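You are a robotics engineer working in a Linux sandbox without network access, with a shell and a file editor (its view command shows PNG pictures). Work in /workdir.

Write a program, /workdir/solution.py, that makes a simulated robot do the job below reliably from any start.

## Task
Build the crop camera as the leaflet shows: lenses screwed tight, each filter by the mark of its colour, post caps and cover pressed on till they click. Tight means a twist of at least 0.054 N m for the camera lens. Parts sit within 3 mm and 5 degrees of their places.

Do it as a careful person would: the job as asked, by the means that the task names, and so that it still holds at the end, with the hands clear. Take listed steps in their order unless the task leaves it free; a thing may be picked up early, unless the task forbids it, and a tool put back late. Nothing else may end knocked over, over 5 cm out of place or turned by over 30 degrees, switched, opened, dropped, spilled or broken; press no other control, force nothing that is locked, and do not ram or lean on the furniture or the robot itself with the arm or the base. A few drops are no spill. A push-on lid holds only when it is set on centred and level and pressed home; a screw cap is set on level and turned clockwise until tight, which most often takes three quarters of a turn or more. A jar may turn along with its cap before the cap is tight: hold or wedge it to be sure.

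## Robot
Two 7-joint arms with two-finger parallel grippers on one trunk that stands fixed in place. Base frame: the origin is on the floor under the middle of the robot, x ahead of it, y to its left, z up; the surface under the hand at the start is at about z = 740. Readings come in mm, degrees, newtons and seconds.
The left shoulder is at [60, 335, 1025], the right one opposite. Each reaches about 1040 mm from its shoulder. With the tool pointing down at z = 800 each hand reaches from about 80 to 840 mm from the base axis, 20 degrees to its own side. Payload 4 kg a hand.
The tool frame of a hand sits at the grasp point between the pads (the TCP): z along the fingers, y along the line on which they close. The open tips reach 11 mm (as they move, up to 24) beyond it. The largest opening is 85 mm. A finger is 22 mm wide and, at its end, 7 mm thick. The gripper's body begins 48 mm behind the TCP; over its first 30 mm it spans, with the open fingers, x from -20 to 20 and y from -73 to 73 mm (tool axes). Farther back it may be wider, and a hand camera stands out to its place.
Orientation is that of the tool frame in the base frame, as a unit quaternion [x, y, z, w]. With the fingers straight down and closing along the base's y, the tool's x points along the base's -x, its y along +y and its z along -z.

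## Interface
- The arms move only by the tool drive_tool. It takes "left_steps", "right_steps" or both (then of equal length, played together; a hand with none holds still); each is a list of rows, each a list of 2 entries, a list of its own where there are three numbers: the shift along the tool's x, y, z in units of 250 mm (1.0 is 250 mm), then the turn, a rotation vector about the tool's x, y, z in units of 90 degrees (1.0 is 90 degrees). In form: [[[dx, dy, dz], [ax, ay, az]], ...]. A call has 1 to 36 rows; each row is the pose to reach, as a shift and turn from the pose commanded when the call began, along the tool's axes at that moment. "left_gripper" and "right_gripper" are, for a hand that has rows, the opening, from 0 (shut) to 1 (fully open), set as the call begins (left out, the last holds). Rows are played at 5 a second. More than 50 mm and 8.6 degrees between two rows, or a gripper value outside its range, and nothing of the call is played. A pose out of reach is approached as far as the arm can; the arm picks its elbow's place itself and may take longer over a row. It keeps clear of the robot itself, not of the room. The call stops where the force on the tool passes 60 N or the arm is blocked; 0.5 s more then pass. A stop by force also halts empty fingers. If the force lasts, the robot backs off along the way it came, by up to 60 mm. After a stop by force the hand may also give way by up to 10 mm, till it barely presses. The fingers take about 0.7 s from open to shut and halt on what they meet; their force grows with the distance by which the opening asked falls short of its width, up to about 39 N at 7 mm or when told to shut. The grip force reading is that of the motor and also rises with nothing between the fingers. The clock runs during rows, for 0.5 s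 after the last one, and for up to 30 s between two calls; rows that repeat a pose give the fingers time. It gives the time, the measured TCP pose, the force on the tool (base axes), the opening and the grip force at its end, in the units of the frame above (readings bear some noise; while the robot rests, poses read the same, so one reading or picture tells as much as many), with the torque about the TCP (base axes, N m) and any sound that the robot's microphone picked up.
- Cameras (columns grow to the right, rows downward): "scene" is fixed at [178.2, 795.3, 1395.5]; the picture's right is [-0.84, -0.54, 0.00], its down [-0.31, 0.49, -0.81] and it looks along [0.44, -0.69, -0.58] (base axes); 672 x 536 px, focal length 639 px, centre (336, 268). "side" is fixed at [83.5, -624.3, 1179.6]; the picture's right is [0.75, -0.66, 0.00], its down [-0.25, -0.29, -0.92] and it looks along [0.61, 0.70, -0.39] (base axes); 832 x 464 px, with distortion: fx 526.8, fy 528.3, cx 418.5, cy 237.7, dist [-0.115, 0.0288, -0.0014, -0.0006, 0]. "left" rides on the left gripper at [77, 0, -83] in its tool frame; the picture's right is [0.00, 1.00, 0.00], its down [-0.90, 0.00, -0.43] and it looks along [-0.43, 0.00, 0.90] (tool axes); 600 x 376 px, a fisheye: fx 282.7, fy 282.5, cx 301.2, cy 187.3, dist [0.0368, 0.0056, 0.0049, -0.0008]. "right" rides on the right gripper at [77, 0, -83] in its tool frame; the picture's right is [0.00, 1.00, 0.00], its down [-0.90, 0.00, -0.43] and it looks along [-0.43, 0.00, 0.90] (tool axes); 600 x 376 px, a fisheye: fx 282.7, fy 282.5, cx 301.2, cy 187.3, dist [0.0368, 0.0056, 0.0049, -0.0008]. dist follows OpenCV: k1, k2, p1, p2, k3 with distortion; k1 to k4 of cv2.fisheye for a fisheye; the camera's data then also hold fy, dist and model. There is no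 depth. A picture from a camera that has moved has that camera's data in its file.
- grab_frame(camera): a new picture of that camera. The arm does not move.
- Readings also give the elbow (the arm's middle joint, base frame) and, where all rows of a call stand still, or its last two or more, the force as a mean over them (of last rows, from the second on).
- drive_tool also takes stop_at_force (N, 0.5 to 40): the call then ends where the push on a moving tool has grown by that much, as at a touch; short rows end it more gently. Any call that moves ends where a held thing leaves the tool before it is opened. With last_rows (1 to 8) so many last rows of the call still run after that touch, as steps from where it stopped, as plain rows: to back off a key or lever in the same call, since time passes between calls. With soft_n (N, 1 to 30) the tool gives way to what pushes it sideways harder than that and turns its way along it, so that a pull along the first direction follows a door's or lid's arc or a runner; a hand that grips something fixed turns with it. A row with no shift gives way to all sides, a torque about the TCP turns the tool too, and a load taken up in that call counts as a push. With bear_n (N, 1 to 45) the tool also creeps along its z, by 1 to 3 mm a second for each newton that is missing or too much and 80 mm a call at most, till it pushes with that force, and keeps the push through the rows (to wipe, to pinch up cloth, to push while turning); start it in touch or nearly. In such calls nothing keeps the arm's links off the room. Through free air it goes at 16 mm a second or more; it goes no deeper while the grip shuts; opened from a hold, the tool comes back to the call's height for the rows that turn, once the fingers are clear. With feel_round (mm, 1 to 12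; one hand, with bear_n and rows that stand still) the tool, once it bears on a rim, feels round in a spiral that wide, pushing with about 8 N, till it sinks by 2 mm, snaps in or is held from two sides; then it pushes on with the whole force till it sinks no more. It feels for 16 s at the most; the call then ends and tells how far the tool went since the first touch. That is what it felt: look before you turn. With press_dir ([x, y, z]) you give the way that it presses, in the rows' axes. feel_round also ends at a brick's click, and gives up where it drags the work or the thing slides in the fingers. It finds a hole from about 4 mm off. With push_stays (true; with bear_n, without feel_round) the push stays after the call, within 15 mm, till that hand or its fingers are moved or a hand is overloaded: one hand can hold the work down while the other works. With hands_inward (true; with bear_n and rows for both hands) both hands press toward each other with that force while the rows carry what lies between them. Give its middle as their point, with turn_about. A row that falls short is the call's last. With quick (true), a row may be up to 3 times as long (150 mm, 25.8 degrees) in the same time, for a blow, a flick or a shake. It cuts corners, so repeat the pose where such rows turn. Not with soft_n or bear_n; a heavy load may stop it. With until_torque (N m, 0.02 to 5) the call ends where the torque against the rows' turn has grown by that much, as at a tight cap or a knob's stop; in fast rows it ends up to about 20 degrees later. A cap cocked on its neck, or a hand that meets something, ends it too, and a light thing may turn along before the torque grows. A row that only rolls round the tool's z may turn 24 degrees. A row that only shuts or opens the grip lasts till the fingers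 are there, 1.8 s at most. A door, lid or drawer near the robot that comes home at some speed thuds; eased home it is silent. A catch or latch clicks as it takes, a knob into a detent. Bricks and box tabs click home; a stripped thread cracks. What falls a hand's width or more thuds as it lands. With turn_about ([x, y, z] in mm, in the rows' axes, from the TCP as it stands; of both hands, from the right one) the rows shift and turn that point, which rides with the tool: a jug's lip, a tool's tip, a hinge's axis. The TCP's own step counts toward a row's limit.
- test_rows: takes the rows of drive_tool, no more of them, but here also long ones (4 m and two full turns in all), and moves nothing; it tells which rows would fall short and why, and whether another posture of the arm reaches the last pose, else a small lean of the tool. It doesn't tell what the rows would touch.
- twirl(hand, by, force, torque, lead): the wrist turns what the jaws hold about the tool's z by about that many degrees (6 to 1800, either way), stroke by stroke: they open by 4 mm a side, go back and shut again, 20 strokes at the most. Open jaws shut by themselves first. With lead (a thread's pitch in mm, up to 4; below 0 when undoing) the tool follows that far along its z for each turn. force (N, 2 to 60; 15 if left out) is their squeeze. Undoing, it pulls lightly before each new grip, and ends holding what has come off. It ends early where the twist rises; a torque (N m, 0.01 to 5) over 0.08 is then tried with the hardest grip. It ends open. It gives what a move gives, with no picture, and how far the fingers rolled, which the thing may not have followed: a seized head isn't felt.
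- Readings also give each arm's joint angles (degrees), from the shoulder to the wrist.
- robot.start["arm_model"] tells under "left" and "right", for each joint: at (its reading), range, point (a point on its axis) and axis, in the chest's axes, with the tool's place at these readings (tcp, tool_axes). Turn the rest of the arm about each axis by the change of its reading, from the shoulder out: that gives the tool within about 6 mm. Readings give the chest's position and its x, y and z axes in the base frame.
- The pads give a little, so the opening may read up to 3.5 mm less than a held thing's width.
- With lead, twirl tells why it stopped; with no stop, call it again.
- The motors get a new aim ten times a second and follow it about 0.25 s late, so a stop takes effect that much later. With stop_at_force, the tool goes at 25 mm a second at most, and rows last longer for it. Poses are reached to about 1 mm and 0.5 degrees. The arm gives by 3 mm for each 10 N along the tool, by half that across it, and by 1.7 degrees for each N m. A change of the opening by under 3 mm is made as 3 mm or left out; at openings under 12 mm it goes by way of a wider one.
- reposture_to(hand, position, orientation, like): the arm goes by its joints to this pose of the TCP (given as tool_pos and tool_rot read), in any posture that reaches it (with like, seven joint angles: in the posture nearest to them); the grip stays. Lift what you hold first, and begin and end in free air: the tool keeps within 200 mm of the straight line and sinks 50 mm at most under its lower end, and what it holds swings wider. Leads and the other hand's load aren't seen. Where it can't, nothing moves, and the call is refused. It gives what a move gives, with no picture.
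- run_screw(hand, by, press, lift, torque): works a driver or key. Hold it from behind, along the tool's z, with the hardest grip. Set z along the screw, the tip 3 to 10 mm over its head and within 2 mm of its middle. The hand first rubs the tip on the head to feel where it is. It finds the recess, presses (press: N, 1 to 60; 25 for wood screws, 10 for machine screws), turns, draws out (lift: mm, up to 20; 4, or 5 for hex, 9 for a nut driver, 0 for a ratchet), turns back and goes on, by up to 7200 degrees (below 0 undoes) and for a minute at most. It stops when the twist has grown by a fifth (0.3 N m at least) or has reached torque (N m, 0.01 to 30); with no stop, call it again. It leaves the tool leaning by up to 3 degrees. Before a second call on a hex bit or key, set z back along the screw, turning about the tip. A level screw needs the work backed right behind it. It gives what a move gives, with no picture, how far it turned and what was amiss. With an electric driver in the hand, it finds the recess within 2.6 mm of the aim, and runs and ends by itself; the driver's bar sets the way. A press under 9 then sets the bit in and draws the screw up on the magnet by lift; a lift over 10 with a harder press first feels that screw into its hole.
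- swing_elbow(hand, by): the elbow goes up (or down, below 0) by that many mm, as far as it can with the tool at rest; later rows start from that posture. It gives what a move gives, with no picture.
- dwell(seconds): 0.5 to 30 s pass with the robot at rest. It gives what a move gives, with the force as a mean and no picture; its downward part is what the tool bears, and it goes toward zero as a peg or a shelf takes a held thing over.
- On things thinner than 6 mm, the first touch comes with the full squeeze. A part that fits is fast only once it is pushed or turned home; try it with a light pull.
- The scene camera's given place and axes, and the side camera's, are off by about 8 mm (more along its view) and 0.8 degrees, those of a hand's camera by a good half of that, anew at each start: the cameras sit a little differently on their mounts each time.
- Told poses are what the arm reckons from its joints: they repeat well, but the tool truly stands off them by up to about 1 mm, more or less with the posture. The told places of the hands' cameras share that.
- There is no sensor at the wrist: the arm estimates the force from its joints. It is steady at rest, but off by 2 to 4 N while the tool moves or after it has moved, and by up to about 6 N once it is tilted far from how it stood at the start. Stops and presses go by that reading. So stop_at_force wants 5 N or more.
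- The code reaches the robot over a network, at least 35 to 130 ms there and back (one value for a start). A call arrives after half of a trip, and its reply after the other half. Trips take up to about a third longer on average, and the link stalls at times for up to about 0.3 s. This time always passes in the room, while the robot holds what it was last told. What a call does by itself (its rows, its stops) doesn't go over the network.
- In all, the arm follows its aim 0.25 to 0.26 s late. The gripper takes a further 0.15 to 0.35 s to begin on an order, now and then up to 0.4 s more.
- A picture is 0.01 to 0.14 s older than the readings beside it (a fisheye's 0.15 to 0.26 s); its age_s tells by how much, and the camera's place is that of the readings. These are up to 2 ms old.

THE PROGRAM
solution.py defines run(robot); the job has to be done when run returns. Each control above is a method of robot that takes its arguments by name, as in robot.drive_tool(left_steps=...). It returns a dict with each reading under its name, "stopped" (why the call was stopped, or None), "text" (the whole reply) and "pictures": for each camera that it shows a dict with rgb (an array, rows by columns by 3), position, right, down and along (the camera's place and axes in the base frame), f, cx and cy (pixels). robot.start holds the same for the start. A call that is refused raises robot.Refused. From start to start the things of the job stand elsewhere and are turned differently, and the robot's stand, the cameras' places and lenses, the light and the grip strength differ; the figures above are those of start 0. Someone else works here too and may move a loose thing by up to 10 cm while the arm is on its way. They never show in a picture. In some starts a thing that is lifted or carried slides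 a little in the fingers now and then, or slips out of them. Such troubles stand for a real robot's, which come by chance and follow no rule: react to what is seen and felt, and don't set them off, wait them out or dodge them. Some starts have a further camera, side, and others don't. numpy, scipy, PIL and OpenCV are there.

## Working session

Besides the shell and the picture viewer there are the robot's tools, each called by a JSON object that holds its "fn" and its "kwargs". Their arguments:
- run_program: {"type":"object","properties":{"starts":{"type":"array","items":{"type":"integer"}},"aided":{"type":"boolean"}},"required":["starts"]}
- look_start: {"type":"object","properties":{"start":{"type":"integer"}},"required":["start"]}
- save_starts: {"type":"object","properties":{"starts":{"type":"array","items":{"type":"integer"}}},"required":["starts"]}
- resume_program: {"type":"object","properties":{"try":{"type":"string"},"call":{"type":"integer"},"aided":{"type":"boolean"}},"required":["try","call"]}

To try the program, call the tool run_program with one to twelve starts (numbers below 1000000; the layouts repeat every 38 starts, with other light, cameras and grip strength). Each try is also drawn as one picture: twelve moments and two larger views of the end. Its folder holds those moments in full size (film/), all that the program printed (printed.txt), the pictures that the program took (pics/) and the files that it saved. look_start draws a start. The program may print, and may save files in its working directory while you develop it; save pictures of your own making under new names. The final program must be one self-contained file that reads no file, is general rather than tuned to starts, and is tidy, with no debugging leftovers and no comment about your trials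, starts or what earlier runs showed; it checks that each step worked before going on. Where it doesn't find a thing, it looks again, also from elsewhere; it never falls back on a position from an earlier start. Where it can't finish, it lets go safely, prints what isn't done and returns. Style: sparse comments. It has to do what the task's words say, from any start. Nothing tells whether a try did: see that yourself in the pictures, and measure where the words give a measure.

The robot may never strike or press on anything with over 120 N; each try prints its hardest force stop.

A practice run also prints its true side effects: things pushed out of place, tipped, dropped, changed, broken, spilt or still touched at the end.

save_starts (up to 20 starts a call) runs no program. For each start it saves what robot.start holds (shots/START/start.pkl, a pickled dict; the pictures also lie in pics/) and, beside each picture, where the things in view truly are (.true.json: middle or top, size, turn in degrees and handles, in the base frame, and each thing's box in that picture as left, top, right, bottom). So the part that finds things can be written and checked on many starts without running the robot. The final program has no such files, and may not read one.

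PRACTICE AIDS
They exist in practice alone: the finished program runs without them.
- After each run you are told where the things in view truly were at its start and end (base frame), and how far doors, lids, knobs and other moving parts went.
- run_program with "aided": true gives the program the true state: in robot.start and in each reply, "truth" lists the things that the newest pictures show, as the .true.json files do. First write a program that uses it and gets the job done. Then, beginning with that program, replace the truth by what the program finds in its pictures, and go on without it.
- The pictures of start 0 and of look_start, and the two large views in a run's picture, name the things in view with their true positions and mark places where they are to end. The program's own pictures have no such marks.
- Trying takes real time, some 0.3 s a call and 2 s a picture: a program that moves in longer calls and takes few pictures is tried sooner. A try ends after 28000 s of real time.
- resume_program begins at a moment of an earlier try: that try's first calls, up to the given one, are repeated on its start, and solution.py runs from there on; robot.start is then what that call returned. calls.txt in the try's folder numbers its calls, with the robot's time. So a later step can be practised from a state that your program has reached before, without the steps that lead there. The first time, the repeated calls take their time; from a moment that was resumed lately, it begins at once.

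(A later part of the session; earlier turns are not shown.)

```bash
cd /workdir && cat src/z_dev.py; cat tools/bd.py; cat tools/build.py; cat tools/hz.py
```

```text
# ---- development logging
import pickle, time, traceback, os
np.set_printoptions(precision=1, suppress=True, linewidth=220)
_D = dict(n=0, shots=[], truth=[], draws=[], t=0, log=None, job=None, events=[])


LIMIT = 1700
DROPS = False


def _log(*a):
    if _D["log"] is None:
        _D["log"] = open("log.txt", "w")
    print(*a, file=_D["log"], flush=True)


def _f(v, k=1):
    return ",".join("%.*f" % (k, a) for a in np.ravel(v))


def _thing(th):
    key = {"board": "board", "lens mount": "mount", "cover": "cover", "post cap": "cap", "lens": "camera lens", "jig": "back"}.get(
        th.shape.name, "filter" if "filter" in th.shape.name else "??")
    c = apply(th.pose, np.array([0, 0, 4.7 if th.shape is BOARD else 18 if th.shape is JIG else 0]))
    ts = sorted([t for t in _D["truth"] if key in t["name"]], key=lambda t: norm(c - t["centre"]))
    s = "<%s q%.2f %s t%.0f y%.0f" % (th.shape.name, th.quality, _f(c), angle(th.pose[:3, 2], Z),
                                     heading(-th.pose[:, 2] if th.shape.round else th.pose[:, 0]))
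    if ts:
        s += " | ERR %s t%d y%d" % (_f(c - ts[0]["centre"]), ts[0]["tilt"], ts[0]["yaw"])
    return s + ">"


def _fmt(a):
    if isinstance(a, Thing):
        return _thing(a)
    if isinstance(a, np.ndarray) and a.shape == (4, 4):
        return "[%s yaw %.0f tilt %.0f roll %.0f]" % (_f(spot(a)), yaw_of(a), angle(a[:3, 2], -Z), np.degrees(np.arcsin(a[2, 1])))
    if isinstance(a, np.ndarray):
        return _f(a, 2)
    return "%.2f" % a if isinstance(a, float) else str(a)


def note(*a, views=None, draw=None, others=()):
    if a:
        _log("   ", ("\n      " if a[0] == "stock" else " ").join(_fmt(x) for x in a), "S%d" % (len(_D["shots"]) - 1) if views else "")
        if a[0] in ("TROUBLE", "UNSURE", "DETOUR"):
            _D["events"].append("#%d %s" % (_D["n"], " ".join(a)))
    draw = draw or [x for x in a if isinstance(x, Thing)]
    if (views or a[:1] == ("stock",)) and draw:
        pack = lambda ts: [(t.shape.name, t.pose.copy(), t.quality) for t in ts]
        _D["draws"].append(dict(shot=len(_D["shots"]) - 1, tag=a[0] if a else "work", things=pack(draw),
                                others=pack([o for o in (others or _D["job"].things()) if o not in draw])))


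_call = Arm.call


def _logged(self, name, **kw):
    _D["n"] += 1
    try:
        r = _call(self, name, **kw)
    except Trouble as e:
        _log("#%d" % _D["n"], self.side[0], name, "REFUSED", e)
        raise
    _D["t"] = r["time"]
    if r["time"] > LIMIT:
        raise RuntimeError("time limit")
    extra = [l.split("; the commanded")[0].replace("the force on the tool changed by as much as was asked", "force") for l in r["text"].split("\n")
             if not any(k in l for k in ("_tool_pos", "_tool_rot", "_force:", "_torque:", "_opening:", "joint angles", "_elbow", "chest ",
                                         "mean force", "finger_force", "allow a turn", "time:", "truth", "so far"))]
    _D["low"] = min(_D.get("low", 9999), self.elbow[2])
    who = [f.name for f in traceback.extract_stack()[:-1] if f.name not in ("drive", "call", "play")][-2:]
    _log("#%d %.0fs" % (_D["n"], r["time"]), self.side[0], "/".join(who), len(kw.get(self.side + "_steps", [])), _fmt(self.pose), "F", _f(self.force, 0),
         "op", self.opening, "q %s e%.0f" % (_f(self.joints, 0), self.elbow[2]) if who[-1] in ("travel", "spin") else "",
         "T%.2f" % r[self.side + "_torque"][2] if who[-1] == "spin" or name == "twirl" else "", extra or "")
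    return r


def _look(self):
    _D["n"] += 1
    r = self.robot.grab_frame(camera=self.side)
    tr = r.get("truth") or []
    names = [(t["name"], np.array(t["centre"])) for t in tr]
    _D["truth"] = tr
    _D["shots"].append(dict(pic=r["pictures"][self.side], p=spot(self.pose), R=self.pose[:3, :3], op=self.opening, q=self.joints,
                            truth=tr, hand=self.side, off=self.offset, n=_D["n"], tag=traceback.extract_stack()[-2].name))
    return View(r["pictures"][self.side], self.pose, self.opening, self.offset)


Arm.call = _logged
Arm.look = _look
_init = Job.__init__


def _job_init(self, robot):
    _init(self, robot)
    _D["job"] = self


Job.__init__ = _job_init
_run = run
_drive, _fit_part = Arm.drive, Job.fit_part


def _dropping(self, poses, opening=None, **options):
    names = [f.name for f in traceback.extract_stack()]
    if _D.get("drop") and self.load and names[-3:-1] == ["line_up", "travel"] and "put_down" not in names:
        left = norm(spot(np.array(poses)) - spot(poses[-1]))
        k = int(np.argmax(left <= _D.pop("drop")))
        if k > 1:
            _drive(self, poses[:k - 1])
        _drive(self, poses[max(k - 1, 0):k + 2], self.opening + 15)
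        self.grip(0)
        raise Trouble("DROP " + self.load.shape.name)
    return _drive(self, poses, opening, **options)


def _fit_dropping(self, shape, place):
    rng = _D.setdefault("rng", np.random.default_rng(int(abs(self.frame[:2, 3].sum() * 1000))))
    if rng.random() < (DROPS[0] if shape.round else DROPS[1]):
        _D["drop"] = rng.uniform(1, 70)
    return _fit_part(self, shape, place)


def _collect(self, todo):
    self.persist(self.get_bearings, 4)
    steps = [(BOARD, 0), (MOUNT, 0)] + [(CAP, p) for p in POSTS] + [(LENS, p) for p in PORTS] + list(zip(FILTERS.values(), PORTS)) + [(COVER, 0)]
    persist = self.persist
    self.persist = lambda step, tries: persist(step, min(tries, 4))
    for shape, place in steps:
        try:
            part = self.fit_part(shape, place)
            if shape in (CAP, COVER):
                self.press_home(part)
        except Trouble as e:
            note("TROUBLE", "SKIPPED " + shape.name)
            if shape in (BOARD, MOUNT):
                return
            self.recover()


if DROPS:
    Arm.drive, Job.fit_part, Job.build = _dropping, _fit_dropping, _collect


def run(robot):
    t0 = time.time()
    try:
        _run(robot)
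    except Exception:
        _log(traceback.format_exc())
        print(traceback.format_exc()[-150:])
    finally:
        for s in _D["shots"]:
            s["pic"] = dict(s["pic"], rgb=cv2.imencode(".png", s["pic"]["rgb"])[1])
        pickle.dump(dict(shots=_D["shots"], draws=_D["draws"]), open("shots.pkl", "wb"))
        _log("END sim %.0f real %.0f cpu %.0f elbow %.0f" % (_D["t"], time.time() - t0, time.process_time(), _D.get("low", 0)), _D["events"])
# bd.py [indices] : the search after a drop, offline
exec(open('/workdir/tools/hz.py').read())
from multiprocessing import Pool
cv2.setNumThreads(1)
note=lambda *a,**k:None
CS=pickle.load(open('/workdir/exp/drops.pkl','rb'))
KEY={"board": "board", "lens mount": "mount", "cover": "cover", "post cap": "cap", "lens": "camera lens"}
def setup(k):
    c=CS[k];views=[]
    for s in c['shots']:
        s=dict(s,pic=dict(s['pic'],rgb=cv2.imdecode(s['pic']['rgb'],1)));views.append(mkview(s,s['off']))
    job=Job(Rb);_D['job']=job;known=unpack(c['known']);jig=[t for t in known if t.shape is JIG][0]
    inb=lambda t:t.shape in(JIG,BACK) or (t.shape in LEAD and abs(apply(inverse(jig.pose),t.position)[1])<2 and abs(apply(inverse(jig.pose),t.position)[0])<95)
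    job.built=[t for t in known if inb(t)];job.loose=[t for t in known if not inb(t)]
    job.on_table=lambda p:(p[...,0]>250)&(p[...,0]<1000)&(abs(p[...,1])<600)
    v=views[0];ray=(v.pose@turn(X*12))[:3,2];point=spot(v.pose)+ray*(TABLE-v.pose[2,3])/ray[2]
    return c,job,views,point
def one(k):
    c,job,views,point=setup(k);shape=SH[c['name']];t0=time.time();before=list(job.loose)
    if not job.missing(shape): return k,None,'%d %s: not missing'%(k,c['name'])
    job.take_stock(views,(point[:2]-280,point[:2]+280))
    if job.built[0].near(Thing(shape,shift(point)),60): job.search_work(shape,views)
    new=[t for t in job.loose if t not in before];truth=c['shots'][0]['truth']+c['shots'][1]['truth'];txt=[];ok=False
    for th in new:
        cen=apply(th.pose,Z*4.7*(th.shape is BOARD));key=KEY.get(th.shape.name,'filter' if 'filter' in th.shape.name else '??')
        t=min((t for t in truth if key in t['name']),key=lambda t:norm(cen-t['centre']),default=None)
        e=norm(cen-t['centre']) if t else 999;good=(e<5 and abs(angle(th.pose[:3,2],Z)-t['tilt'])<20) or (e>200 and th.quality>0.6 and 'filter' in th.shape.name)
        plan=''
        if good and th.shape is shape:
            ok=True
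            if PLAN:
                try: plan=' plan %.0f'%job.plan_grasp([th],shift(0 if not shape.round else 86 if shape is CAP else 57,0,SEATS[shape][0]),lambda a,p:0)[1].cost
                except Trouble: plan=' NOWAY';ok=False
        txt.append('%s%s q%.2f e%.0f t%.0f/%s%s'%('' if good else 'WRONG ',th.shape.name,th.quality,e,angle(th.pose[:3,2],Z),t and t['tilt'],plan))
    fr=job.frame;tr=['u%.0f v%.0f z%.0f t%d'%(*apply(inverse(fr),np.array(t['centre'],float)),t['tilt']) for t in c['truth']]
    return k,[(t.shape.name,t.pose,t.quality) for t in new],'%s %d %s [%s] %s %.0fs'%('ok ' if ok and not any('WRONG' in t for t in txt) else 'BAD' if c['truth'] or txt else 'n/a',k,c['name'],'; '.join(tr),'; '.join(txt),time.time()-t0)
PLAN='plan' in sys.argv
if __name__=='__main__':
    ks=[int(a) for a in sys.argv[1:] if a.isdigit()]
    with Pool(2) as p: R=p.map(one,ks or range(len(CS)),1)
    pickle.dump({k:n for k,n,_ in R},open('/workdir/exp/bd.pkl','wb'))
    print('ok',sum(t.startswith('ok') for *_,t in R),'of',len(R))
    for *_,t in R:
        if ks or t.startswith('BAD'): print(t)
import sys,glob
final='final' in sys.argv
s=''.join(open(f).read() for f in sorted(glob.glob('/workdir/src/[a-y]_*.py')))
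if final: s=''.join(l for l in s.splitlines(True) if not l.rstrip().endswith('# dev'))
else:
    s+=open('/workdir/src/z_dev.py').read()
    for a in sys.argv[1:]:
        import re;s=re.sub(r'(?m)^%s = .*$'%a.split('=')[0],a.replace('=',' = ',1),s)
compile(s,'solution.py','exec')
open('/workdir/solution.py','w').write(s)
print(len(s.splitlines()),'lines')
# offline harness: a Job rebuilt from a logged moment
exec(open('/workdir/tools/dr.py').read().split("if __name__")[0])
exec(open('/workdir/src/z_dev.py').read().split('_call = Arm.call')[0].replace('open("log.txt", "w")','sys.stdout'))
class Rb: start=pickle.load(open('/workdir/shots/0/start.pkl','rb'))
def rebuild(D,shot,tag=None):
    d=[d for d in D['draws'] if d['shot']<=shot and d['tag']==(tag or d['tag']) and d['tag']!='work'][-1]
    job=Job(Rb);_D['job']=job;_D['truth']=D['shots'][shot]['truth']
    others=unpack(d['others']);mine=unpack(d['things'])
    others=[o for o in others if all(o.shape is not m.shape or norm(o.position-m.position)>12 for m in mine)]
    jig=[t for t in others if t.shape is JIG][0]
    inb=lambda t:t.shape in(JIG,BACK) or (abs(apply(inverse(jig.pose),t.position)[1])<4 and abs(apply(inverse(jig.pose),t.position)[0])<95)
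    job.built=[t for t in others if inb(t)];job.loose=[t for t in others if not inb(t)]+mine
    job.on_table=table_top([vw(D,i) for i in range(6)])
    for a in job.arms: a.offset=[s['off'] for s in D['shots'][:shot+1] if s['hand']==a.side][-1]
    return job,mine
```

```bash
cd /workdir && ls; ls tries 2>/dev/null | tail -15; cat tools/ev.sh tools/lg.sh; bash tools/ev.sh 020 400
```

```text
exp
pics
runs
shots
solution.py
src
start0
tools
v
#!/bin/bash
for d in /workdir/runs/$1*; do echo "== $(basename $d) $(tail -1 $d/log.txt | sed -e "s/'//g" -e 's/TROUBLE //g' -e 's/the //g' -e 's/; commanded pose is now measured one//g' -e 's/ arm: stopped in row [0-9]* (\(left\|right\) hand)//g' -e 's/real [0-9]* //' | cut -c5-${2:-900})"; done
#!/bin/bash
# lg.sh run from to : compact log between call numbers
awk -v a=$2 -v b=$3 '/^#/{n=substr($1,2)+0} n>=a && n<=b' /workdir/runs/$1/log.txt | grep -v "^      <" | grep -v "^    stock" | sed -e 's/ q  *$//' -e 's/ q  \[/ [/' -e 's/<jig q0.00 [^|]*|/</' -e 's/stopped in row/stop/' -e 's/ (\(left\|right\) hand)//' | cut -c1-${4:-190}
== 020_start1 sim 1158 cpu 136 elbow 1034 [#60 right: held thing left tool, #98 UNSURE, #101 UNSURE, #103 UNSURE, #107 lens mount does not sit in its place, #115 lens mount is not where it was, #146 DETOUR lens mount, #190 UNSURE, #193 UNSURE, #195 UNSURE, #199 post cap does not sit in its place, #202 no way to take post cap, #226 post cap is not where it was, #264 UNSURE, #267 UNSURE, #269 UNSURE, #273 pos
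== 020_start10 sim 963 cpu 64 elbow 1066 [#131 lens is not where it was, #152 UNSURE, #154 UNSURE, #321 cannot get over lens, #339 DETOUR lens]
== 020_start11 sim 1074 cpu 78 elbow 946 [#62 left: held thing left tool, #164 DETOUR lens, #350 DETOUR lens, #417 right: held thing left tool, #527 DETOUR cover]
== 020_start14 sim 1700 cpu 146 elbow 896 [#133 lens is not where it was, #140 lens is not where it was, #166 lens is not where it was, #199 DETOUR lens, #276 DETOUR lens, #334 no way to take lens, #361 lens is not where it was, #454 lens is not where it was, #472 DETOUR lens, #621 right: held thing left tool, #643 DETOUR yellow filter, #659 DETOUR yellow filter, #675 DETOUR yellow filter, #691 DETOUR yellow
== 020_start16 sim 882 cpu 58 elbow 991 [#103 post cap is not where it was, #325 DETOUR lens, #452 yellow filter is not where it was]
== 020_start18 sim 327 cpu 38 elbow 1145 [#37 left: held thing left tool, #43 no way to take board, #58 board is not found, #74 board is not found, #90 board is not found, #106 board is not found, #122 board is not found, #138 board is not found, #154 board is not found]
== 020_start2 sim 1165 cpu 81 elbow 986 [#141 UNSURE, #143 UNSURE, #145 UNSURE, #149 post cap does not sit in its place, #166 DETOUR post cap, #194 UNSURE, #197 UNSURE, #199 UNSURE, #203 post cap does not sit in its place, #220 DETOUR post cap, #446 DETOUR lens, #613 right: force on tool passed its limit at 60 N (readings are from after stop)]
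== 020_start20 sim 1434 cpu 94 elbow 1137 [#129 lens is not where it was, #208 UNSURE, #210 UNSURE, #212 UNSURE, #216 lens does not sit in its place, #256 lens does not go in, #263 DETOUR lens, #302 lens does not go in, #309 DETOUR lens, #361 lens does not go in, #368 DETOUR lens, #421 lens does not go in, #428 DETOUR lens, #482 lens does not go in, #489 DETOUR lens, #542 lens does not go in, #549 DETOUR len
== 020_start22 sim 1700 cpu 142 elbow 987 [#219 lens does not go in, #226 DETOUR lens, #523 cover does not go in, #530 DETOUR cover, #577 cover does not go in, #584 DETOUR cover, #628 cover does not go in, #635 DETOUR cover, #695 cover does not go in, #702 DETOUR cover, #746 cover does not go in, #756 DETOUR cover, #800 cover does not go in, #807 DETOUR cover]
== 020_start33 sim 837 cpu 37 elbow 1101 [#149 UNSURE, #152 UNSURE, #265 DETOUR lens, #345 a lens does not come tight, #380 a lens does not come tight, #415 a lens does not come tight]
== 020_start5 sim 890 cpu 56 elbow 867 [#315 DETOUR lens]
== 020_start8 sim 959 cpu 64 elbow 879 [#39 board is not found, #341 DETOUR lens]
```

```bash
cd /workdir && bash tools/lg.sh 020_start22 195 235 170; echo ======; bash tools/lg.sh 020_start33 300 350 170
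```

```text
#195 347s r line_up/move 3 [613.3,150.3,810.1 yaw -80 tilt 55 roll 0] F 1,3,0 op 17.9   
#196 349s r set_in/creep 7 [613.2,150.1,804.8 yaw -80 tilt 55 roll 0] F 1,3,0 op 17.9   ['stop 7: force']
    down 1.37 
#197 350s r set_in/creep 4 [613.5,150.1,804.5 yaw -80 tilt 55 roll 0] F -1,1,7 op 17.9   
    down 1.07 
#198 367s r set_in/feel 3 [612.2,150.4,804.3 yaw -83 tilt 56 roll 1] F 3,3,7 op 17.9   ['the right tool went since the first touch: [-1.4, 0.4, -0.2]']
    felt -1.15,0.33,0.87 
#199 368s r set_in/move 4 [609.1,150.5,821.6 yaw -84 tilt 55 roll 1] F 3,4,-6 op 17.9   
    goal 2.77 [613.4,150.1,803.4 yaw -80 tilt 55 roll -0] 
#200 370s r line_up/travel 4 [610.4,150.4,821.9 yaw -84 tilt 55 roll 1] F 2,3,-6 op 17.9 q -1,77,-56,66,-1,36,85 e1121  
#201 371s r travel/move 3 [614.0,150.1,830.1 yaw -80 tilt 55 roll 0] F 2,4,-1 op 17.9   
    load <lens q0.26 610.9,168.2,811.9 t0 y35 | ERR -0.1,-1.8,0.9 t10 y-80> change -0.48,-0.08,-0.20 S50
    work 0.37 293 < ERR -0.3,-7.7,-3.0 t1 y-90> 
    work 0.23 219 < ERR -0.3,-7.7,-3.0 t1 y-90> 
#203 373s r line_up/move 4 [612.9,150.9,813.7 yaw -80 tilt 55 roll 0] F 1,4,0 op 17.9   
    load <lens q0.32 609.9,168.9,795.4 t0 y36 | ERR -0.1,-2.1,1.4 t10 y-80> change -0.61,0.04,-0.28 S51
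    work 0.34 290 < ERR 0.1,-8.0,-3.0 t1 y-90> 
    work 0.23 215 < ERR 0.1,-8.0,-3.0 t1 y-90> 
#205 374s r line_up/move 3 [612.9,151.0,811.8 yaw -80 tilt 55 roll 0] F 2,5,1 op 17.9   
#206 376s r set_in/creep 7 [613.6,151.0,811.2 yaw -80 tilt 55 roll 0] F 2,5,2 op 17.9   ['stop 5: force']
    down 7.42 
#207 378s r set_in/creep 7 [614.0,151.1,810.8 yaw -80 tilt 55 roll -0] F 2,5,2 op 17.9   ['stop 6: force']
    down 7.02 
#208 395s r set_in/feel 3 [610.0,152.5,810.1 yaw -82 tilt 55 roll 0] F 1,-2,9 op 17.9   ['the right tool went since the first touch: [-3.5, 1.7, -0.9]']
    felt -3.12,1.48,6.32 
#209 396s r set_in/move 4 [607.4,154.5,828.5 yaw -81 tilt 55 roll -0] F 2,4,0 op 17.9   
    goal 2.77 [613.1,151.0,803.8 yaw -80 tilt 55 roll -0] 
#210 398s r line_up/travel 4 [610.1,153.0,822.6 yaw -81 tilt 55 roll -0] F 2,4,1 op 17.9 q 1,78,-56,60,-1,43,86 e1114  
#211 399s r travel/move 3 [613.6,151.0,828.5 yaw -80 tilt 55 roll -0] F 1,3,-0 op 17.9   
    load <lens q0.35 610.5,169.6,810.6 t0 y-133 | ERR -0.5,-0.4,1.6 t1 y-79> change 0.71,0.04,0.28 S52
    work 0.33 290 < ERR 0.0,-8.0,-3.0 t1 y-90> 
    work 0.22 218 < ERR 0.0,-8.0,-3.0 t1 y-90> 
#213 400s r line_up/move 4 [612.9,150.6,812.3 yaw -80 tilt 55 roll 0] F 1,3,-1 op 17.9   
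    load <lens q0.37 609.8,169.3,794.5 t0 y81 | ERR -0.2,-0.7,1.5 t1 y-79> change -0.02,0.00,-0.02 S53
    work 0.37 287 < ERR 0.2,-7.9,-3.0 t1 y-90> 
    work 0.27 211 < ERR 0.4,-7.4,-3.0 t1 y-90> 
#215 402s r line_up/move 3 [613.8,151.3,810.2 yaw -80 tilt 55 roll 0] F 2,3,-0 op 17.9   
#216 403s r set_in/creep 7 [614.2,151.2,810.1 yaw -80 tilt 55 roll 0] F 2,3,0 op 17.9   ['stop 4: force']
    down 6.75 
#217 405s r set_in/creep 6 [614.3,151.0,809.9 yaw -80 tilt 56 roll 0] F 1,3,1 op 17.9   ['stop 6: force']
    down 6.55 
#218 422s r set_in/feel 3 [614.9,154.9,806.8 yaw -79 tilt 57 roll -1] F -3,8,8 op 17.9   ['the right tool went since the first touch: [0.7, 3.2, -3.3]']
    felt 1.40,3.91,3.45 
#219 424s r set_in/move 4 [620.0,147.8,824.5 yaw -80 tilt 56 roll -1] F 1,4,-0 op 17.9   
    TROUBLE the lens does not go in 
#220 425s r recover/move 4 [621.5,148.6,866.0 yaw -80 tilt 56 roll -1] F 2,4,-1 op 17.9   
    goal 2.87 [499.2,103.6,769.3 yaw -60 tilt 55 roll -0] 
#221 427s r put_down/travel 7 [499.8,103.6,790.0 yaw -60 tilt 55 roll 0] F 0,3,0 op 17.9 q -3,81,-57,68,3,53,98 e1099  
    load <lens q0.41 490.6,119.8,771.7 t0 y-22 | ERR 0.6,-1.2,0.7 t3 y-58> change -0.49,-0.11,0.11 S54
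#223 428s r put_down/move 1 [499.8,103.7,785.7 yaw -60 tilt 55 roll 0] F 0,4,1 op 17.9   
#224 431s r put_down/creep 8 [499.6,103.8,770.8 yaw -60 tilt 55 roll 0] F 1,4,2 op 17.9   ['stop 8: force']
#225 432s r let_go/grip 1 [500.0,103.4,770.8 yaw -60 tilt 55 roll -0] F 1,4,1 op 25.5   
#226 433s r put_down/let_go 5 [500.5,103.6,816.0 yaw -60 tilt 55 roll -0] F 1,4,-0 op 25.5   
    DETOUR lens 
    plan 0 11.22 right [683.7,-193.7,768.3 yaw 171 tilt 15 roll -0] 
    plan 0 11.28 left [539.5,-36.2,768.2 yaw 16 tilt 15 roll -0] 
    plan 0 1.26 left [490.4,120.0,769.7 yaw 90 tilt 0 roll 0] 
#227 439s r park/travel 17 [382.4,-450.0,1000.1 yaw -101 tilt 0 roll -0] F 1,1,-0 op 25.5 q -56,12,-42,106,8,66,90 e1438  
#228 440s r travel/move 3 [379.5,-450.1,1000.3 yaw -101 tilt 0 roll -0] F 1,0,0 op 25.5   
#229 443s l look_at/travel 12 [489.8,175.6,798.4 yaw 90 tilt 14 roll 0] F -1,2,-1 op 84.8 q 3,39,-11,107,-13,33,89 e1354  
    update <lens q0.58 490.4,122.5,752.5 t0 y91 | ERR -0.6,1.5,1.5 t0 y-58> S55
    evidence 0.58 
    plan 0 0.76 left [490.4,122.4,769.6 yaw 90 tilt 0 roll 0] 
#231 446s l approach/travel 4 [489.4,122.0,801.9 yaw 90 tilt 0 roll -0] F -1,1,-2 op 84.8 q 29,40,5,99,-4,41,68 e1348  
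    update <lens q0.59 490.4,122.5,752.4 t0 y115 | ERR -0.6,1.5,1.4 t0 y-58> S56
    evidence 0.59 
#233 448s l pick/grip 1 [489.4,122.0,802.1 yaw 90 tilt 0 roll -0] F -1,1,-2 op 28.3   
#234 449s l pick/move 2 [489.7,122.5,791.7 yaw 90 tilt 0 roll 0] F 0,1,-1 op 28.3   
#235 451s l pick/creep 8 [489.6,122.3,769.5 yaw 90 tilt 0 roll 0] F 0,0,0 op 28.3   
======
#300 559s r attempt/grip 1 [710.7,-19.1,810.2 yaw 51 tilt 0 roll 0] F -0,2,1 op 22.9   
#301 560s r attempt/move 1 [710.5,-20.0,822.1 yaw 51 tilt 0 roll 0] F -1,2,1 op 22.9   
#302 566s r attempt/spin 12 [710.2,-19.8,821.0 yaw -54 tilt 0 roll 0] F -0,1,0 op 22.9 q 24,75,-7,16,6,89,99 e1135 T-0.02 
#303 568s r take_lens/move 1 [710.4,-19.5,822.3 yaw -54 tilt 0 roll 0] F -0,1,0 op 22.9   
#304 569s r take_lens/creep 4 [710.4,-19.8,809.8 yaw -54 tilt 0 roll 0] F -0,0,1 op 22.9   
#305 570s r take_lens/grip 1 [710.5,-19.7,810.1 yaw -54 tilt 0 roll 0] F -0,1,1 op 18.0   
#306 575s r attempt/spin 12 [710.9,-19.5,810.1 yaw 51 tilt 0 roll 0] F -1,2,4 op 18.0 q 32,76,48,18,-46,91,-147 e1119 T0.18 
#307 576s r attempt/grip 1 [710.7,-19.5,809.7 yaw 51 tilt 0 roll 0] F -1,3,2 op 22.9   
#308 577s r attempt/move 1 [710.2,-19.7,820.6 yaw 51 tilt 0 roll 0] F -0,1,1 op 22.9   
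#309 582s r attempt/spin 12 [710.9,-19.8,821.4 yaw -54 tilt 0 roll 0] F 0,2,3 op 22.9 q 25,75,-8,15,8,90,99 e1131 T0.09 
#310 583s r take_lens/move 1 [710.9,-19.7,821.4 yaw -54 tilt 0 roll -0] F 0,2,3 op 22.9   
#311 584s r take_lens/creep 4 [710.3,-19.6,809.9 yaw -54 tilt 0 roll -0] F 0,2,4 op 22.9   
#312 586s r take_lens/grip 1 [710.3,-19.7,809.9 yaw -54 tilt 0 roll -0] F -0,1,3 op 18.0   
#313 591s r attempt/spin 12 [711.4,-19.6,809.8 yaw 51 tilt 0 roll -0] F 1,1,4 op 18.0 q 32,76,48,19,-46,91,-147 e1119 T0.20 
#314 592s r attempt/grip 1 [710.3,-19.2,808.7 yaw 51 tilt 0 roll 0] F 0,2,1 op 22.9   
#315 593s r attempt/move 1 [710.6,-20.2,820.4 yaw 51 tilt 0 roll 0] F 0,2,0 op 22.9   
#316 598s r attempt/spin 12 [710.5,-19.8,821.6 yaw -49 tilt 0 roll 0] F 1,2,2 op 22.9 q 24,75,-9,16,8,89,104 e1134 T0.20 
#317 599s r take_lens/move 1 [710.3,-19.8,820.7 yaw -49 tilt 0 roll -0] F 1,2,2 op 22.9   
#318 600s r take_lens/creep 4 [710.5,-19.6,807.9 yaw -49 tilt 0 roll -0] F 0,2,2 op 22.9   
#319 608s r persist/attempt 0 [710.5,-19.2,808.2 yaw -129 tilt 0 roll -0] F -1,2,1 op 26.4  T0.03 ['fingers rolled: 80.0', 'strokes: 2']
#320 608s r attempt/move 1 [709.9,-19.2,821.9 yaw -129 tilt 0 roll -0] F -2,2,0 op 26.4   
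#321 610s r attempt/spin 4 [710.3,-18.8,821.5 yaw -49 tilt 0 roll -0] F -0,2,2 op 26.4 q 24,75,-8,15,7,90,104 e1132 T0.07 
#322 611s r take_lens/move 1 [710.4,-19.3,821.5 yaw -49 tilt 0 roll -0] F -0,2,3 op 26.4   
#323 612s r take_lens/creep 4 [710.4,-20.5,808.4 yaw -49 tilt 0 roll -0] F 0,1,3 op 26.4   
#324 620s r persist/attempt 0 [710.9,-19.3,809.1 yaw -129 tilt 0 roll -0] F 0,1,1 op 26.4  T0.26 ['fingers rolled: 80.0', 'strokes: 2']
#325 620s r attempt/move 1 [710.7,-19.6,822.9 yaw -129 tilt 0 roll -0] F -2,1,0 op 26.4   
#326 622s r attempt/spin 4 [711.5,-19.2,823.0 yaw -49 tilt 0 roll -0] F -1,2,1 op 26.4 q 25,76,-7,12,6,91,105 e1125 T0.25 
#327 623s r take_lens/move 1 [710.3,-19.9,820.9 yaw -49 tilt 0 roll 0] F -1,2,1 op 26.4   
#328 625s r take_lens/creep 4 [710.2,-19.9,808.0 yaw -49 tilt 0 roll 0] F -2,1,2 op 26.4   
#329 632s r persist/attempt 0 [709.6,-20.2,809.2 yaw -129 tilt 0 roll -0] F -0,1,2 op 26.4  T0.22 ['fingers rolled: 80.0', 'strokes: 2']
#330 633s r attempt/move 1 [709.7,-20.1,821.9 yaw -129 tilt 0 roll -0] F -0,0,0 op 26.4   
#331 635s r attempt/spin 4 [710.3,-20.0,822.7 yaw -49 tilt 0 roll 0] F -0,2,2 op 26.4 q 23,75,-17,17,16,88,103 e1137 T0.30 
#332 636s r take_lens/move 1 [710.8,-19.9,820.2 yaw -49 tilt 0 roll 0] F 0,2,2 op 26.4   
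#333 637s r take_lens/creep 4 [710.8,-20.1,808.3 yaw -49 tilt 0 roll 0] F -1,2,2 op 26.4   
#334 645s r persist/attempt 0 [710.6,-20.6,808.6 yaw -129 tilt 0 roll 0] F -1,2,0 op 26.4  T0.13 ['fingers rolled: 80.0', 'strokes: 2']
#335 646s r attempt/move 1 [711.4,-20.2,821.9 yaw -129 tilt 0 roll 0] F 1,1,2 op 26.4   
#336 648s r attempt/spin 4 [711.5,-20.4,822.8 yaw -49 tilt 0 roll 0] F 1,2,0 op 26.4 q 24,75,-15,17,14,89,103 e1136 T0.04 
#337 648s r take_lens/move 1 [710.9,-19.6,820.8 yaw -49 tilt 0 roll -0] F 2,2,2 op 26.4   
#338 650s r take_lens/creep 4 [710.8,-19.1,808.8 yaw -49 tilt 0 roll -0] F 0,1,1 op 26.4   
#339 657s r persist/attempt 0 [711.0,-19.9,808.7 yaw -129 tilt 0 roll -0] F -0,2,0 op 26.4  T-0.01 ['fingers rolled: 80.0', 'strokes: 2']
#340 658s r attempt/move 1 [710.8,-18.9,822.4 yaw -129 tilt 0 roll -0] F 0,2,0 op 26.4   
#341 660s r attempt/spin 4 [711.5,-19.2,822.9 yaw -49 tilt 0 roll 0] F 1,2,0 op 26.4 q 24,76,-13,14,13,90,104 e1130 T0.21 
#342 660s r take_lens/move 1 [710.5,-19.6,820.9 yaw -49 tilt 0 roll 0] F 1,2,0 op 26.4   
#343 662s r take_lens/creep 4 [709.9,-19.5,808.2 yaw -49 tilt 0 roll 0] F 0,1,-0 op 26.4   
#344 669s r persist/attempt 0 [710.3,-19.9,808.9 yaw -129 tilt 0 roll 0] F -3,2,2 op 26.4  T0.25 ['fingers rolled: 80.0', 'strokes: 2']
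#345 670s r attempt/move 1 [710.5,-19.4,821.8 yaw -129 tilt 0 roll 0] F -1,2,1 op 26.4   
    TROUBLE a lens does not come tight 
#346 671s r recover/grip 1 [711.0,-19.4,822.5 yaw -129 tilt 0 roll 0] F -1,2,2 op 32.5   
#347 672s r recover/move 4 [706.2,-21.7,862.9 yaw -129 tilt 0 roll 0] F -0,1,1 op 32.5   
#348 675s r attempt/travel 12 [710.7,-19.9,842.3 yaw -54 tilt 0 roll -0] F -1,2,1 op 50.5 q 25,76,-10,9,10,95,100 e1126  
    work 0.52 626 < ERR 0.6,0.1,0.0 t0 y-90> 
    work 0.44 502 < ERR 0.6,0.1,0.0 t0 y-90> 
#350 677s r attempt/move 4 [710.5,-20.1,825.9 yaw -54 tilt 0 roll -0] F -1,2,1 op 24.5   
```

```bash
cd /workdir && bash tools/lg.sh 020_start33 266 299 150 | grep -v "attempt/move\|take_lens/move"; echo ======; bash tools/lg.sh 020_start20 196 218 150; grep -h "work" runs/020_start22/log.txt | awk 'NR%6==0' | head -14
```

```text
#266 503s r look_at/travel 10 [468.8,-145.0,795.9 yaw -82 tilt 14 roll -0] F 0,2,1 op 85.2 q 5,39,-14,108,-10,33,90 e1352  
    update <lens q0.34 462.3,-88.6,748.7 t90 y-60 | ERR 3.3,-4.6,-0.3 t90 y30> S57
    evidence 0.34 
    plan 0 9.21 right [453.8,-74.1,768.4 yaw -60 tilt 35 roll -0] 
    plan 5 8.26 right [456.8,-79.2,768.2 yaw -60 tilt 22 roll -0] 
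#268 506s r approach/travel 9 [453.9,-74.5,800.2 yaw -60 tilt 35 roll 0] F -1,1,3 op 85.2 q 66,50,20,94,22,53,54 e1294  
    update <lens q0.56 462.0,-88.8,748.7 t90 y-61 | ERR 3.0,-4.8,-0.3 t90 y30> S58
    evidence 0.71 
#270 508s r pick/grip 1 [453.9,-74.5,800.3 yaw -60 tilt 35 roll 0] F -1,1,3 op 27.9   
#271 509s r pick/move 2 [453.4,-74.6,790.6 yaw -60 tilt 35 roll 0] F -0,0,2 op 27.9   
#272 511s r pick/creep 8 [453.3,-74.4,768.3 yaw -60 tilt 35 roll 0] F -1,1,2 op 27.9   
#273 513s r pick/grip 1 [453.3,-74.3,768.5 yaw -60 tilt 35 roll 0] F -1,1,2 op 18.0   
#274 515s r attempt/pick 7 [453.7,-74.6,806.2 yaw -60 tilt 35 roll 0] F -0,1,1 op 18.0   
    load <lens q0.49 462.6,-89.5,786.6 t90 y-60 | ERR 3.6,-5.5,-0.4 t90 y30> change -0.44,0.32,0.04 S59
    goal 2.81 [707.1,-38.4,802.8 yaw -100 tilt 55 roll 0] 
#276 519s r line_up/travel 16 [706.8,-37.4,827.7 yaw -100 tilt 55 roll 0] F -3,0,0 op 18.0 q -15,70,-42,69,-23,38,99 e1169  
    load <lens q0.18 710.7,-17.4,811.0 t0 y-51 | ERR 0.7,0.6,-6.0 t180 y77> change 0.96,-0.01,0.30 S60
    work 0.59 399 < ERR 0.7,-0.0,0.0 t0 y-90> 
    work 0.52 313 < ERR 0.6,-0.1,0.0 t0 y-90> 
#278 520s r line_up/move 4 [706.7,-39.2,811.8 yaw -100 tilt 55 roll 0] F -4,1,1 op 18.0   
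    load <lens q0.25 710.5,-19.8,794.6 t0 y-54 | ERR 0.5,0.2,-6.4 t180 y77> change 0.21,-0.02,0.08 S61
    work 0.59 394 < ERR 0.7,0.1,0.0 t0 y-90> 
    work 0.54 309 < ERR 0.7,0.1,0.0 t0 y-90> 
#280 522s r line_up/move 3 [706.2,-38.4,809.9 yaw -100 tilt 55 roll 0] F -5,1,0 op 18.0   
#281 524s r set_in/creep 7 [706.5,-38.3,799.5 yaw -100 tilt 55 roll 0] F -5,-1,4 op 18.0   
    down -3.29 
#282 525s r let_go/grip 1 [706.2,-37.9,799.2 yaw -100 tilt 55 roll 0] F -5,1,3 op 25.1   
#283 526s r attempt/let_go 5 [706.3,-38.7,842.7 yaw -100 tilt 55 roll 0] F -3,1,-0 op 25.1   
#284 529s r check_seat/move 5 [706.5,-38.6,842.8 yaw -100 tilt 55 roll 0] F -3,1,-0 op 85.2   
    work 0.54 591 < ERR 0.7,0.1,0.0 t0 y-90> 
    work 0.47 488 < ERR 0.7,0.1,0.0 t0 y-90> 
    check <lens q0.34 710.1,-19.8,786.4 t0 y21 | ERR 0.1,-0.8,-1.6 t180 y76> -0.59,0.14,0.90 S62
#286 532s r attempt/travel 12 [709.8,-19.2,841.7 yaw -54 tilt 0 roll 0] F 0,1,1 op 49.9 q 24,75,-13,12,12,93,99 e1133  
    work 0.53 622 < ERR 0.5,0.2,0.0 t0 y-90> 
    work 0.46 498 < ERR 0.6,0.2,0.0 t0 y-90> 
#290 536s r take_lens/creep 4 [710.6,-19.8,811.2 yaw -54 tilt 0 roll -0] F -1,0,2 op 23.9   
#291 537s r take_lens/grip 1 [710.5,-19.8,811.3 yaw -54 tilt 0 roll -0] F -1,0,2 op 18.0   
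#292 542s r attempt/spin 12 [711.1,-20.0,811.3 yaw 51 tilt 0 roll -0] F -1,1,4 op 18.0 q 32,76,49,18,-47,91,-147 e1118 T0.08 
#293 544s r attempt/grip 1 [710.7,-18.9,811.0 yaw 51 tilt 0 roll -0] F -0,1,2 op 22.9   
#295 549s r attempt/spin 12 [710.7,-19.9,823.0 yaw -54 tilt 0 roll -0] F 0,2,2 op 22.9 q 25,76,-4,13,4,91,100 e1127 T0.12 
#297 551s r take_lens/creep 4 [710.9,-19.4,811.2 yaw -54 tilt 0 roll -0] F 1,1,2 op 22.9   
#298 553s r take_lens/grip 1 [710.9,-19.6,811.5 yaw -54 tilt 0 roll -0] F -0,1,2 op 17.7   
#299 558s r attempt/spin 12 [711.0,-19.0,811.5 yaw 51 tilt 0 roll 0] F -1,2,3 op 17.7 q 31,76,43,18,-42,90,-148 e1122 T-0.09 
======
#196 347s r pick/grip 1 [610.4,-298.5,776.5 yaw -120 tilt 0 roll -0] F 1,-0,2 op 17.6   
#197 349s r attempt/pick 7 [610.9,-298.3,814.5 yaw -120 tilt 0 roll -0] F 1,-0,1 op 17.6   
    load <lens q0.75 611.2,-298.3,791.8 t0 y59 | ERR 0.2,-1.3,-0.2 t0 y-90> change -0.38,0.30,0.47 S49
    goal 0.20 [610.3,19.3,808.2 yaw -90 tilt 0 roll 0] 
#199 352s r line_up/travel 11 [610.3,19.2,833.2 yaw -90 tilt 0 roll -0] F 0,-1,1 op 17.6 q 27,59,-15,51,14,71,51 e1243  
    load <lens q0.33 610.6,19.2,810.5 t0 y162 | ERR 0.6,-0.8,-0.5 t0 y-60> change 0.04,-0.00,0.04 S50
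    work 0.55 407 < ERR 1.5,-0.1,0.0 t0 y-90> 
    work 0.53 330 < ERR 1.5,-0.0,0.0 t0 y-90> 
#201 353s r line_up/move 4 [611.2,18.7,817.7 yaw -90 tilt 0 roll 0] F 1,-1,-0 op 17.6   
    load <lens q0.37 611.5,18.7,794.9 t0 y95 | ERR 0.5,-0.3,-1.1 t0 y-60> change -0.03,-0.01,0.04 S51
    work 0.54 391 < ERR 1.3,0.3,0.0 t0 y-90> 
    work 0.52 328 < ERR 1.3,0.3,0.0 t0 y-90> 
#203 355s r line_up/move 3 [611.3,19.6,815.7 yaw -90 tilt 0 roll 0] F 0,-1,0 op 17.6   
#204 357s r set_in/creep 7 [611.2,19.2,807.3 yaw -90 tilt 0 roll -0] F -0,-2,1 op 17.6   ['stop 7: force']
    down -0.95 
#205 359s r let_go/grip 1 [611.2,19.2,807.2 yaw -90 tilt 0 roll -0] F 0,-2,0 op 25.6   
#206 360s r attempt/let_go 5 [610.7,19.5,852.2 yaw -90 tilt 0 roll 0] F -0,-1,-0 op 25.6   
#207 363s r check_seat/move 5 [610.8,19.5,852.1 yaw -90 tilt 0 roll 0] F -0,-1,0 op 85.1   
    work 0.54 624 < ERR 1.5,0.3,0.0 t0 y-90> 
    work 0.50 488 < ERR 1.5,0.3,0.0 t0 y-90> 
    check <lens q0.17 612.8,19.1,784.8 t5 y-178 | ERR 1.8,-0.9,-0.2 t0 y-60> 1.30,-0.20,-0.72 S52
    UNSURE 
#209 364s r look_at/travel 4 [611.8,-36.4,836.2 yaw -90 tilt 14 roll -0] F 0,-1,-0 op 85.1 q 10,53,-23,70,7,55,62 e1282  
    work 0.52 559 < ERR 1.5,0.8,0.0 t0 y-90> 
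    work 0.47 451 < ERR 1.5,0.9,-0.0 t0 y-90> 
    check <lens q0.15 613.9,21.3,785.4 t1 y-149 | ERR 2.9,1.3,0.4 t0 y-60> 2.34,1.41,-0.06 S53
    UNSURE 
#211 368s r look_at/travel 14 [555.7,19.4,836.2 yaw -180 tilt 14 roll -0] F 2,-1,1 op 85.1 q 48,45,15,83,-3,42,-36 e1323  
    work 0.50 636 < ERR 1.3,-0.1,0.0 t0 y-90> 
    work 0.42 482 < ERR 1.3,0.0,0.0 t0 y-90> 
    check <lens q0.13 613.5,21.0,786.2 t0 y-135 | ERR 2.5,1.0,1.2 t0 y-60> 2.15,1.99,0.70 S54
    UNSURE 
#213 370s r look_at/travel 6 [555.1,26.5,926.6 yaw 173 tilt 14 roll 0] F -0,-1,-1 op 85.1 q 51,40,19,74,-2,57,-44 e1346  
#215 374s r look_at/travel 16 [613.7,-38.0,926.1 yaw -87 tilt 14 roll -0] F 2,-1,-1 op 85.1 q 13,47,-18,62,0,68,68 e1315  
    TROUBLE the lens does not sit in its place 
#217 376s r recover/grip 1 [613.7,-38.0,926.2 yaw -87 tilt 14 roll -0] F 2,-1,-1 op 85.1   
    plan 0 18.49 right [689.9,-227.4,769.5 yaw -128 tilt 17 roll 8] 
    plan 0 9.05 right [527.4,-131.0,768.4 yaw 136 tilt 35 roll 0] 
    plan 0 9.71 left [346.2,246.4,768.3 yaw -178 tilt 15 roll -0] 
    plan 5 13.12 right [684.7,-234.4,769.6 yaw 53 tilt 8 roll -8] 
    plan 5 8.52 right [529.3,-132.9,766.4 yaw -44 tilt 50 roll 0] 
    plan 5 8.87 left [345.7,246.4,768.3 yaw -178 tilt 22 roll -0] 
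#218 383s r look_at/travel 18 [465.3,-94.8,795.5 yaw 153 tilt 14 roll 0] F 0,-0,1 op 85.1 q 58,40,30,109,-13,28,-52 e1344  
    update <lens q0.46 514.8,-118.5,748.7 t90 y135 | ERR -0.2,-0.5,-0.3 t90 y45> S57
    evidence 0.46 
    plan 0 9.05 right [526.7,-130.4,768.4 yaw 135 tilt 35 roll 0] 
    plan 5 9.10 right [522.5,-126.2,768.2 yaw 135 tilt 22 roll 0] 
    work 0.63 261 <jig q0.00 610.6,150.7,767.0 t0 y-90 | ERR 0.6,0.7,0.0 t0 y-90> 
    work 0.49 96 <jig q0.00 609.9,151.5,767.0 t0 y-90 | ERR -0.1,1.5,0.0 t0 y-90> 
    work 0.51 318 <jig q0.00 610.3,150.5,767.0 t0 y-90 | ERR 0.3,0.5,0.0 t0 y-90> 
    work 0.46 188 <jig q0.00 610.8,150.7,767.0 t0 y-90 | ERR 0.8,0.7,0.0 t0 y-90> 
    work 0.45 192 <jig q0.00 610.7,150.8,767.0 t0 y-90 | ERR 0.7,0.8,0.0 t0 y-90> 
    work 0.41 217 <jig q0.00 609.7,149.9,767.0 t0 y-90 | ERR -0.3,-0.1,0.0 t0 y-90> 
    work 0.23 215 <jig q0.00 610.1,150.0,767.0 t0 y-90 | ERR 0.1,-8.0,-3.0 t1 y-90> 
    work 0.32 318 <jig q0.00 609.7,153.2,767.0 t0 y-90 | ERR -0.3,3.2,-4.0 t2 y-91> 
    work 0.50 542 <jig q0.00 610.0,149.5,767.0 t0 y-90 | ERR 0.0,0.5,0.0 t0 y-90> 
    work 0.34 305 <jig q0.00 609.1,148.7,767.0 t0 y-90 | ERR -0.9,-1.3,0.0 t0 y-90> 
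    work 0.51 124 <jig q0.00 609.4,151.1,767.0 t0 y-90 | ERR -0.6,2.1,0.0 t0 y-90> 
    work 0.50 464 <jig q0.00 609.6,150.4,767.0 t0 y-90 | ERR -0.4,0.4,0.0 t0 y-90> 
    work 0.49 407 <jig q0.00 609.5,150.3,767.0 t0 y-90 | ERR -0.5,0.3,0.0 t0 y-90> 
    work 0.47 474 <jig q0.00 609.9,149.1,767.0 t0 y-90 | ERR -0.1,-0.9,0.0 t0 y-90> 
```

```bash
cd /workdir && cat tools/bs.py tools/bc.py; cat tools/dr.py | head -40; ls exp
```

```text
# bs.py kind [prefix] : benchmark of settle_small
exec(open('/workdir/tools/dr.py').read().split("if __name__")[0])
from multiprocessing import Pool
cv2.setNumThreads(1)
def cases(f,kind):
    P=pickle.load(open(f,'rb'));V={}
    for k,c in enumerate(P['cases']):
        if kind not in c['name']: continue
        for i in c['idx']:
            if i not in V: V[i]=mkview(P['shots'][i],P['shots'][i]['off'])
        yield k,c,[V[i] for i in c['idx']]
def job(a):
    f,kind=a;out=[]
    for k,c,views in cases(f,kind):
        rng=np.random.default_rng(k);t=c['truth'];others=unpack(c['others'])
        th=settle_small(SH[c['name']],np.array(t['centre'][:2])+rng.normal(0,1.5,2),views,others)
        out.append(dict(id='%s:%d'%(c['run'][1:].replace('_start','s'),k),f=f,k=k,q=th.quality,tilt=angle(th.pose[:3,2],Z),tt=t['tilt'],e=th.position-t['centre'],n=len(views),z=t['centre'][2],pose=th.pose,name=c['name']))
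    return out
if __name__=='__main__':
    kind=sys.argv[1];t0=time.time()
    with Pool(2) as p: R=sum(p.map(job,[(f,kind) for f in sorted(glob.glob('/workdir/exp/small_%s*.pkl'%(sys.argv[2] if len(sys.argv)>2 else '')))],1),[])
    pickle.dump(R,open(f'/workdir/exp/bs_{kind}.pkl','wb'))
    bad=[r for r in R if abs(r['tilt']-r['tt'])>25 or norm(r['e'])>4.5]
    good=[r for r in R if not any(r is b for b in bad)]
    print(kind,len(R),'cases, bad',len(bad),'%.0fs'%(time.time()-t0))
    for st,name in ((0,'up'),(1,'lying'),(2,'down')):
        q=np.array([r['q'] for r in good if np.digitize(r['tt'],(45,135))==st])
        if len(q): print(name,len(q),'q pct',np.percentile(q,[0,2,10,50,90]).round(2),'<.25:',(q<.25).sum())
    print('; '.join('%s q%.2f t%.0f/%d e%.0f n%d z%d'%(r['id'],r['q'],r['tilt'],r['tt'],norm(r['e']),r['n'],r['z']) for r in bad))
exec(open('/workdir/tools/dr.py').read().split("if __name__")[0])
C=pickle.load(open('/workdir/exp/checks.pkl','rb'));R={}
for c in C:
    sh=SH[c['name']]
    if not sh.round: continue
    v=mkview(c['shot'],c['shot']['off']);others=unpack(c['others']);fr=[t for t in others if t.shape is BACK][0].pose
    u,_,z=apply(inverse(fr),spot(c['seat']))
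    for p in (POSTS if sh is CAP else PORTS):
        if p<u-2: continue
        part=Thing(sh,fr@shift(p,0,z))
        if v.share_seen(part)<0.9: continue
        t=min(c['truth'],key=lambda t:norm(part.position-t['centre']),default=None)
        there=t is not None and norm(part.position-t['centre'])<5.5 and t['tilt']<20
        if p>u+2 and there: continue
        f=refine(part,[v],(2,2,2,3,3,2),others,4);l=likeness(f,[v]);off=norm(f.position-part.position)
        R.setdefault((sh.name.split()[-1],there),[]).append((f.quality*l*(off<4),f.quality,l,off,looks_like_top(f,v),c['id'],p))
for k,L in sorted(R.items()):
    L.sort(reverse=not k[1]);print(k,len(L),np.percentile([x[0] for x in L],[0,10,50,90,100]).round(2));print('   ','; '.join('%.2f(q%.2f l%.2f d%.1f top%.1f) %s %d'%x for x in L[:6]))
exec(open('/workdir/tools/dv.py').read())
SH={s.name:s for s in [JIG,BACK,BOARD,MOUNT,COVER,CAP,LENS,RACK,TRAY,LEAFLET,*FILTERS.values()]}
def load(run):
    D=pickle.load(open(f'/workdir/runs/{run}/shots.pkl','rb'))
    for s in D['shots']: s['pic']['rgb']=cv2.imdecode(s['pic']['rgb'],1)
    return D
def unpack(ts): return [Thing(SH[n],p,q) for n,p,q in ts]
def vw(D,i,off=None):
    s=D['shots'][i];return mkview(s,s['off'] if off is None else off)
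if __name__=='__main__':
    # dr.py run cols size item...   item = shot[:tag] or shot:raw or shot:full
    D=load(sys.argv[1]);cols=int(sys.argv[2]);size=int(sys.argv[3]);ims=[]
    for it in sys.argv[4:]:
        i,_,tag=it.partition(':');i=int(i);v=vw(D,i)
        if tag=='raw': im=cv2.resize(v.picture['rgb'],(size,size*376//600),interpolation=cv2.INTER_CUBIC);cv2.putText(im,str(i),(2,11),0,0.4,(255,255,0),1);ims.append(im);continue
        ds=[d for d in D['draws'] if d['shot']==i and (tag in('','full') or d['tag']==tag)]
        if tag=='full':
            ims.append(overlay(v,unpack(ds[-1]['things']+ds[-1]['others']),size=(size,size*376//600),full=True,text=str(i)));continue
        for d in ds:
            if tag or d['tag']!='work':
                ts=unpack(d['things']);ims.append(overlay(v,ts,[o for o in unpack(d['others']) if o.shape is not ts[0].shape or norm(o.position-ts[0].position)>12],size,text='%d %s q%.2f'%(i,d['tag'],ts[0].quality)))
    save('/workdir/v/a.png',tile(ims,cols))
base.py
bd.pkl
bs_cap.pkl
bs_filter.pkl
bs_lens.pkl
checks.pkl
drops.pkl
e1.py
e2.py
e3.py
e4.py
e5.py
e6.py
e7.py
first_018_start0.pkl
first_018_start15.pkl
first_018_start21.pkl
first_018_start3.pkl
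first_018_start33.pkl
first_018_start4.pkl
first_019_start12.pkl
first_019_start13.pkl
first_019_start17.pkl
first_019_start19.pkl
first_019_start26.pkl
first_019_start29.pkl
first_019_start7.pkl
first_019_start9.pkl
first_020_start1.pkl
first_020_start10.pkl
first_020_start11.pkl
first_020_start14.pkl
first_020_start16.pkl
first_020_start18.pkl
first_020_start2.pkl
first_020_start20.pkl
first_020_start22.pkl
first_020_start33.pkl
first_020_start5.pkl
first_020_start8.pkl
small_018_start0.pkl
small_018_start15.pkl
small_018_start21.pkl
small_018_start3.pkl
small_018_start33.pkl
small_018_start4.pkl
small_019_start12.pkl
small_019_start13.pkl
small_019_start17.pkl
small_019_start19.pkl
small_019_start26.pkl
small_019_start29.pkl
small_019_start7.pkl
small_019_start9.pkl
small_020_start1.pkl
small_020_start10.pkl
small_020_start11.pkl
small_020_start14.pkl
small_020_start16.pkl
small_020_start18.pkl
small_020_start2.pkl
small_020_start20.pkl
small_020_start22.pkl
small_020_start33.pkl
small_020_start5.pkl
small_020_start8.pkl
```

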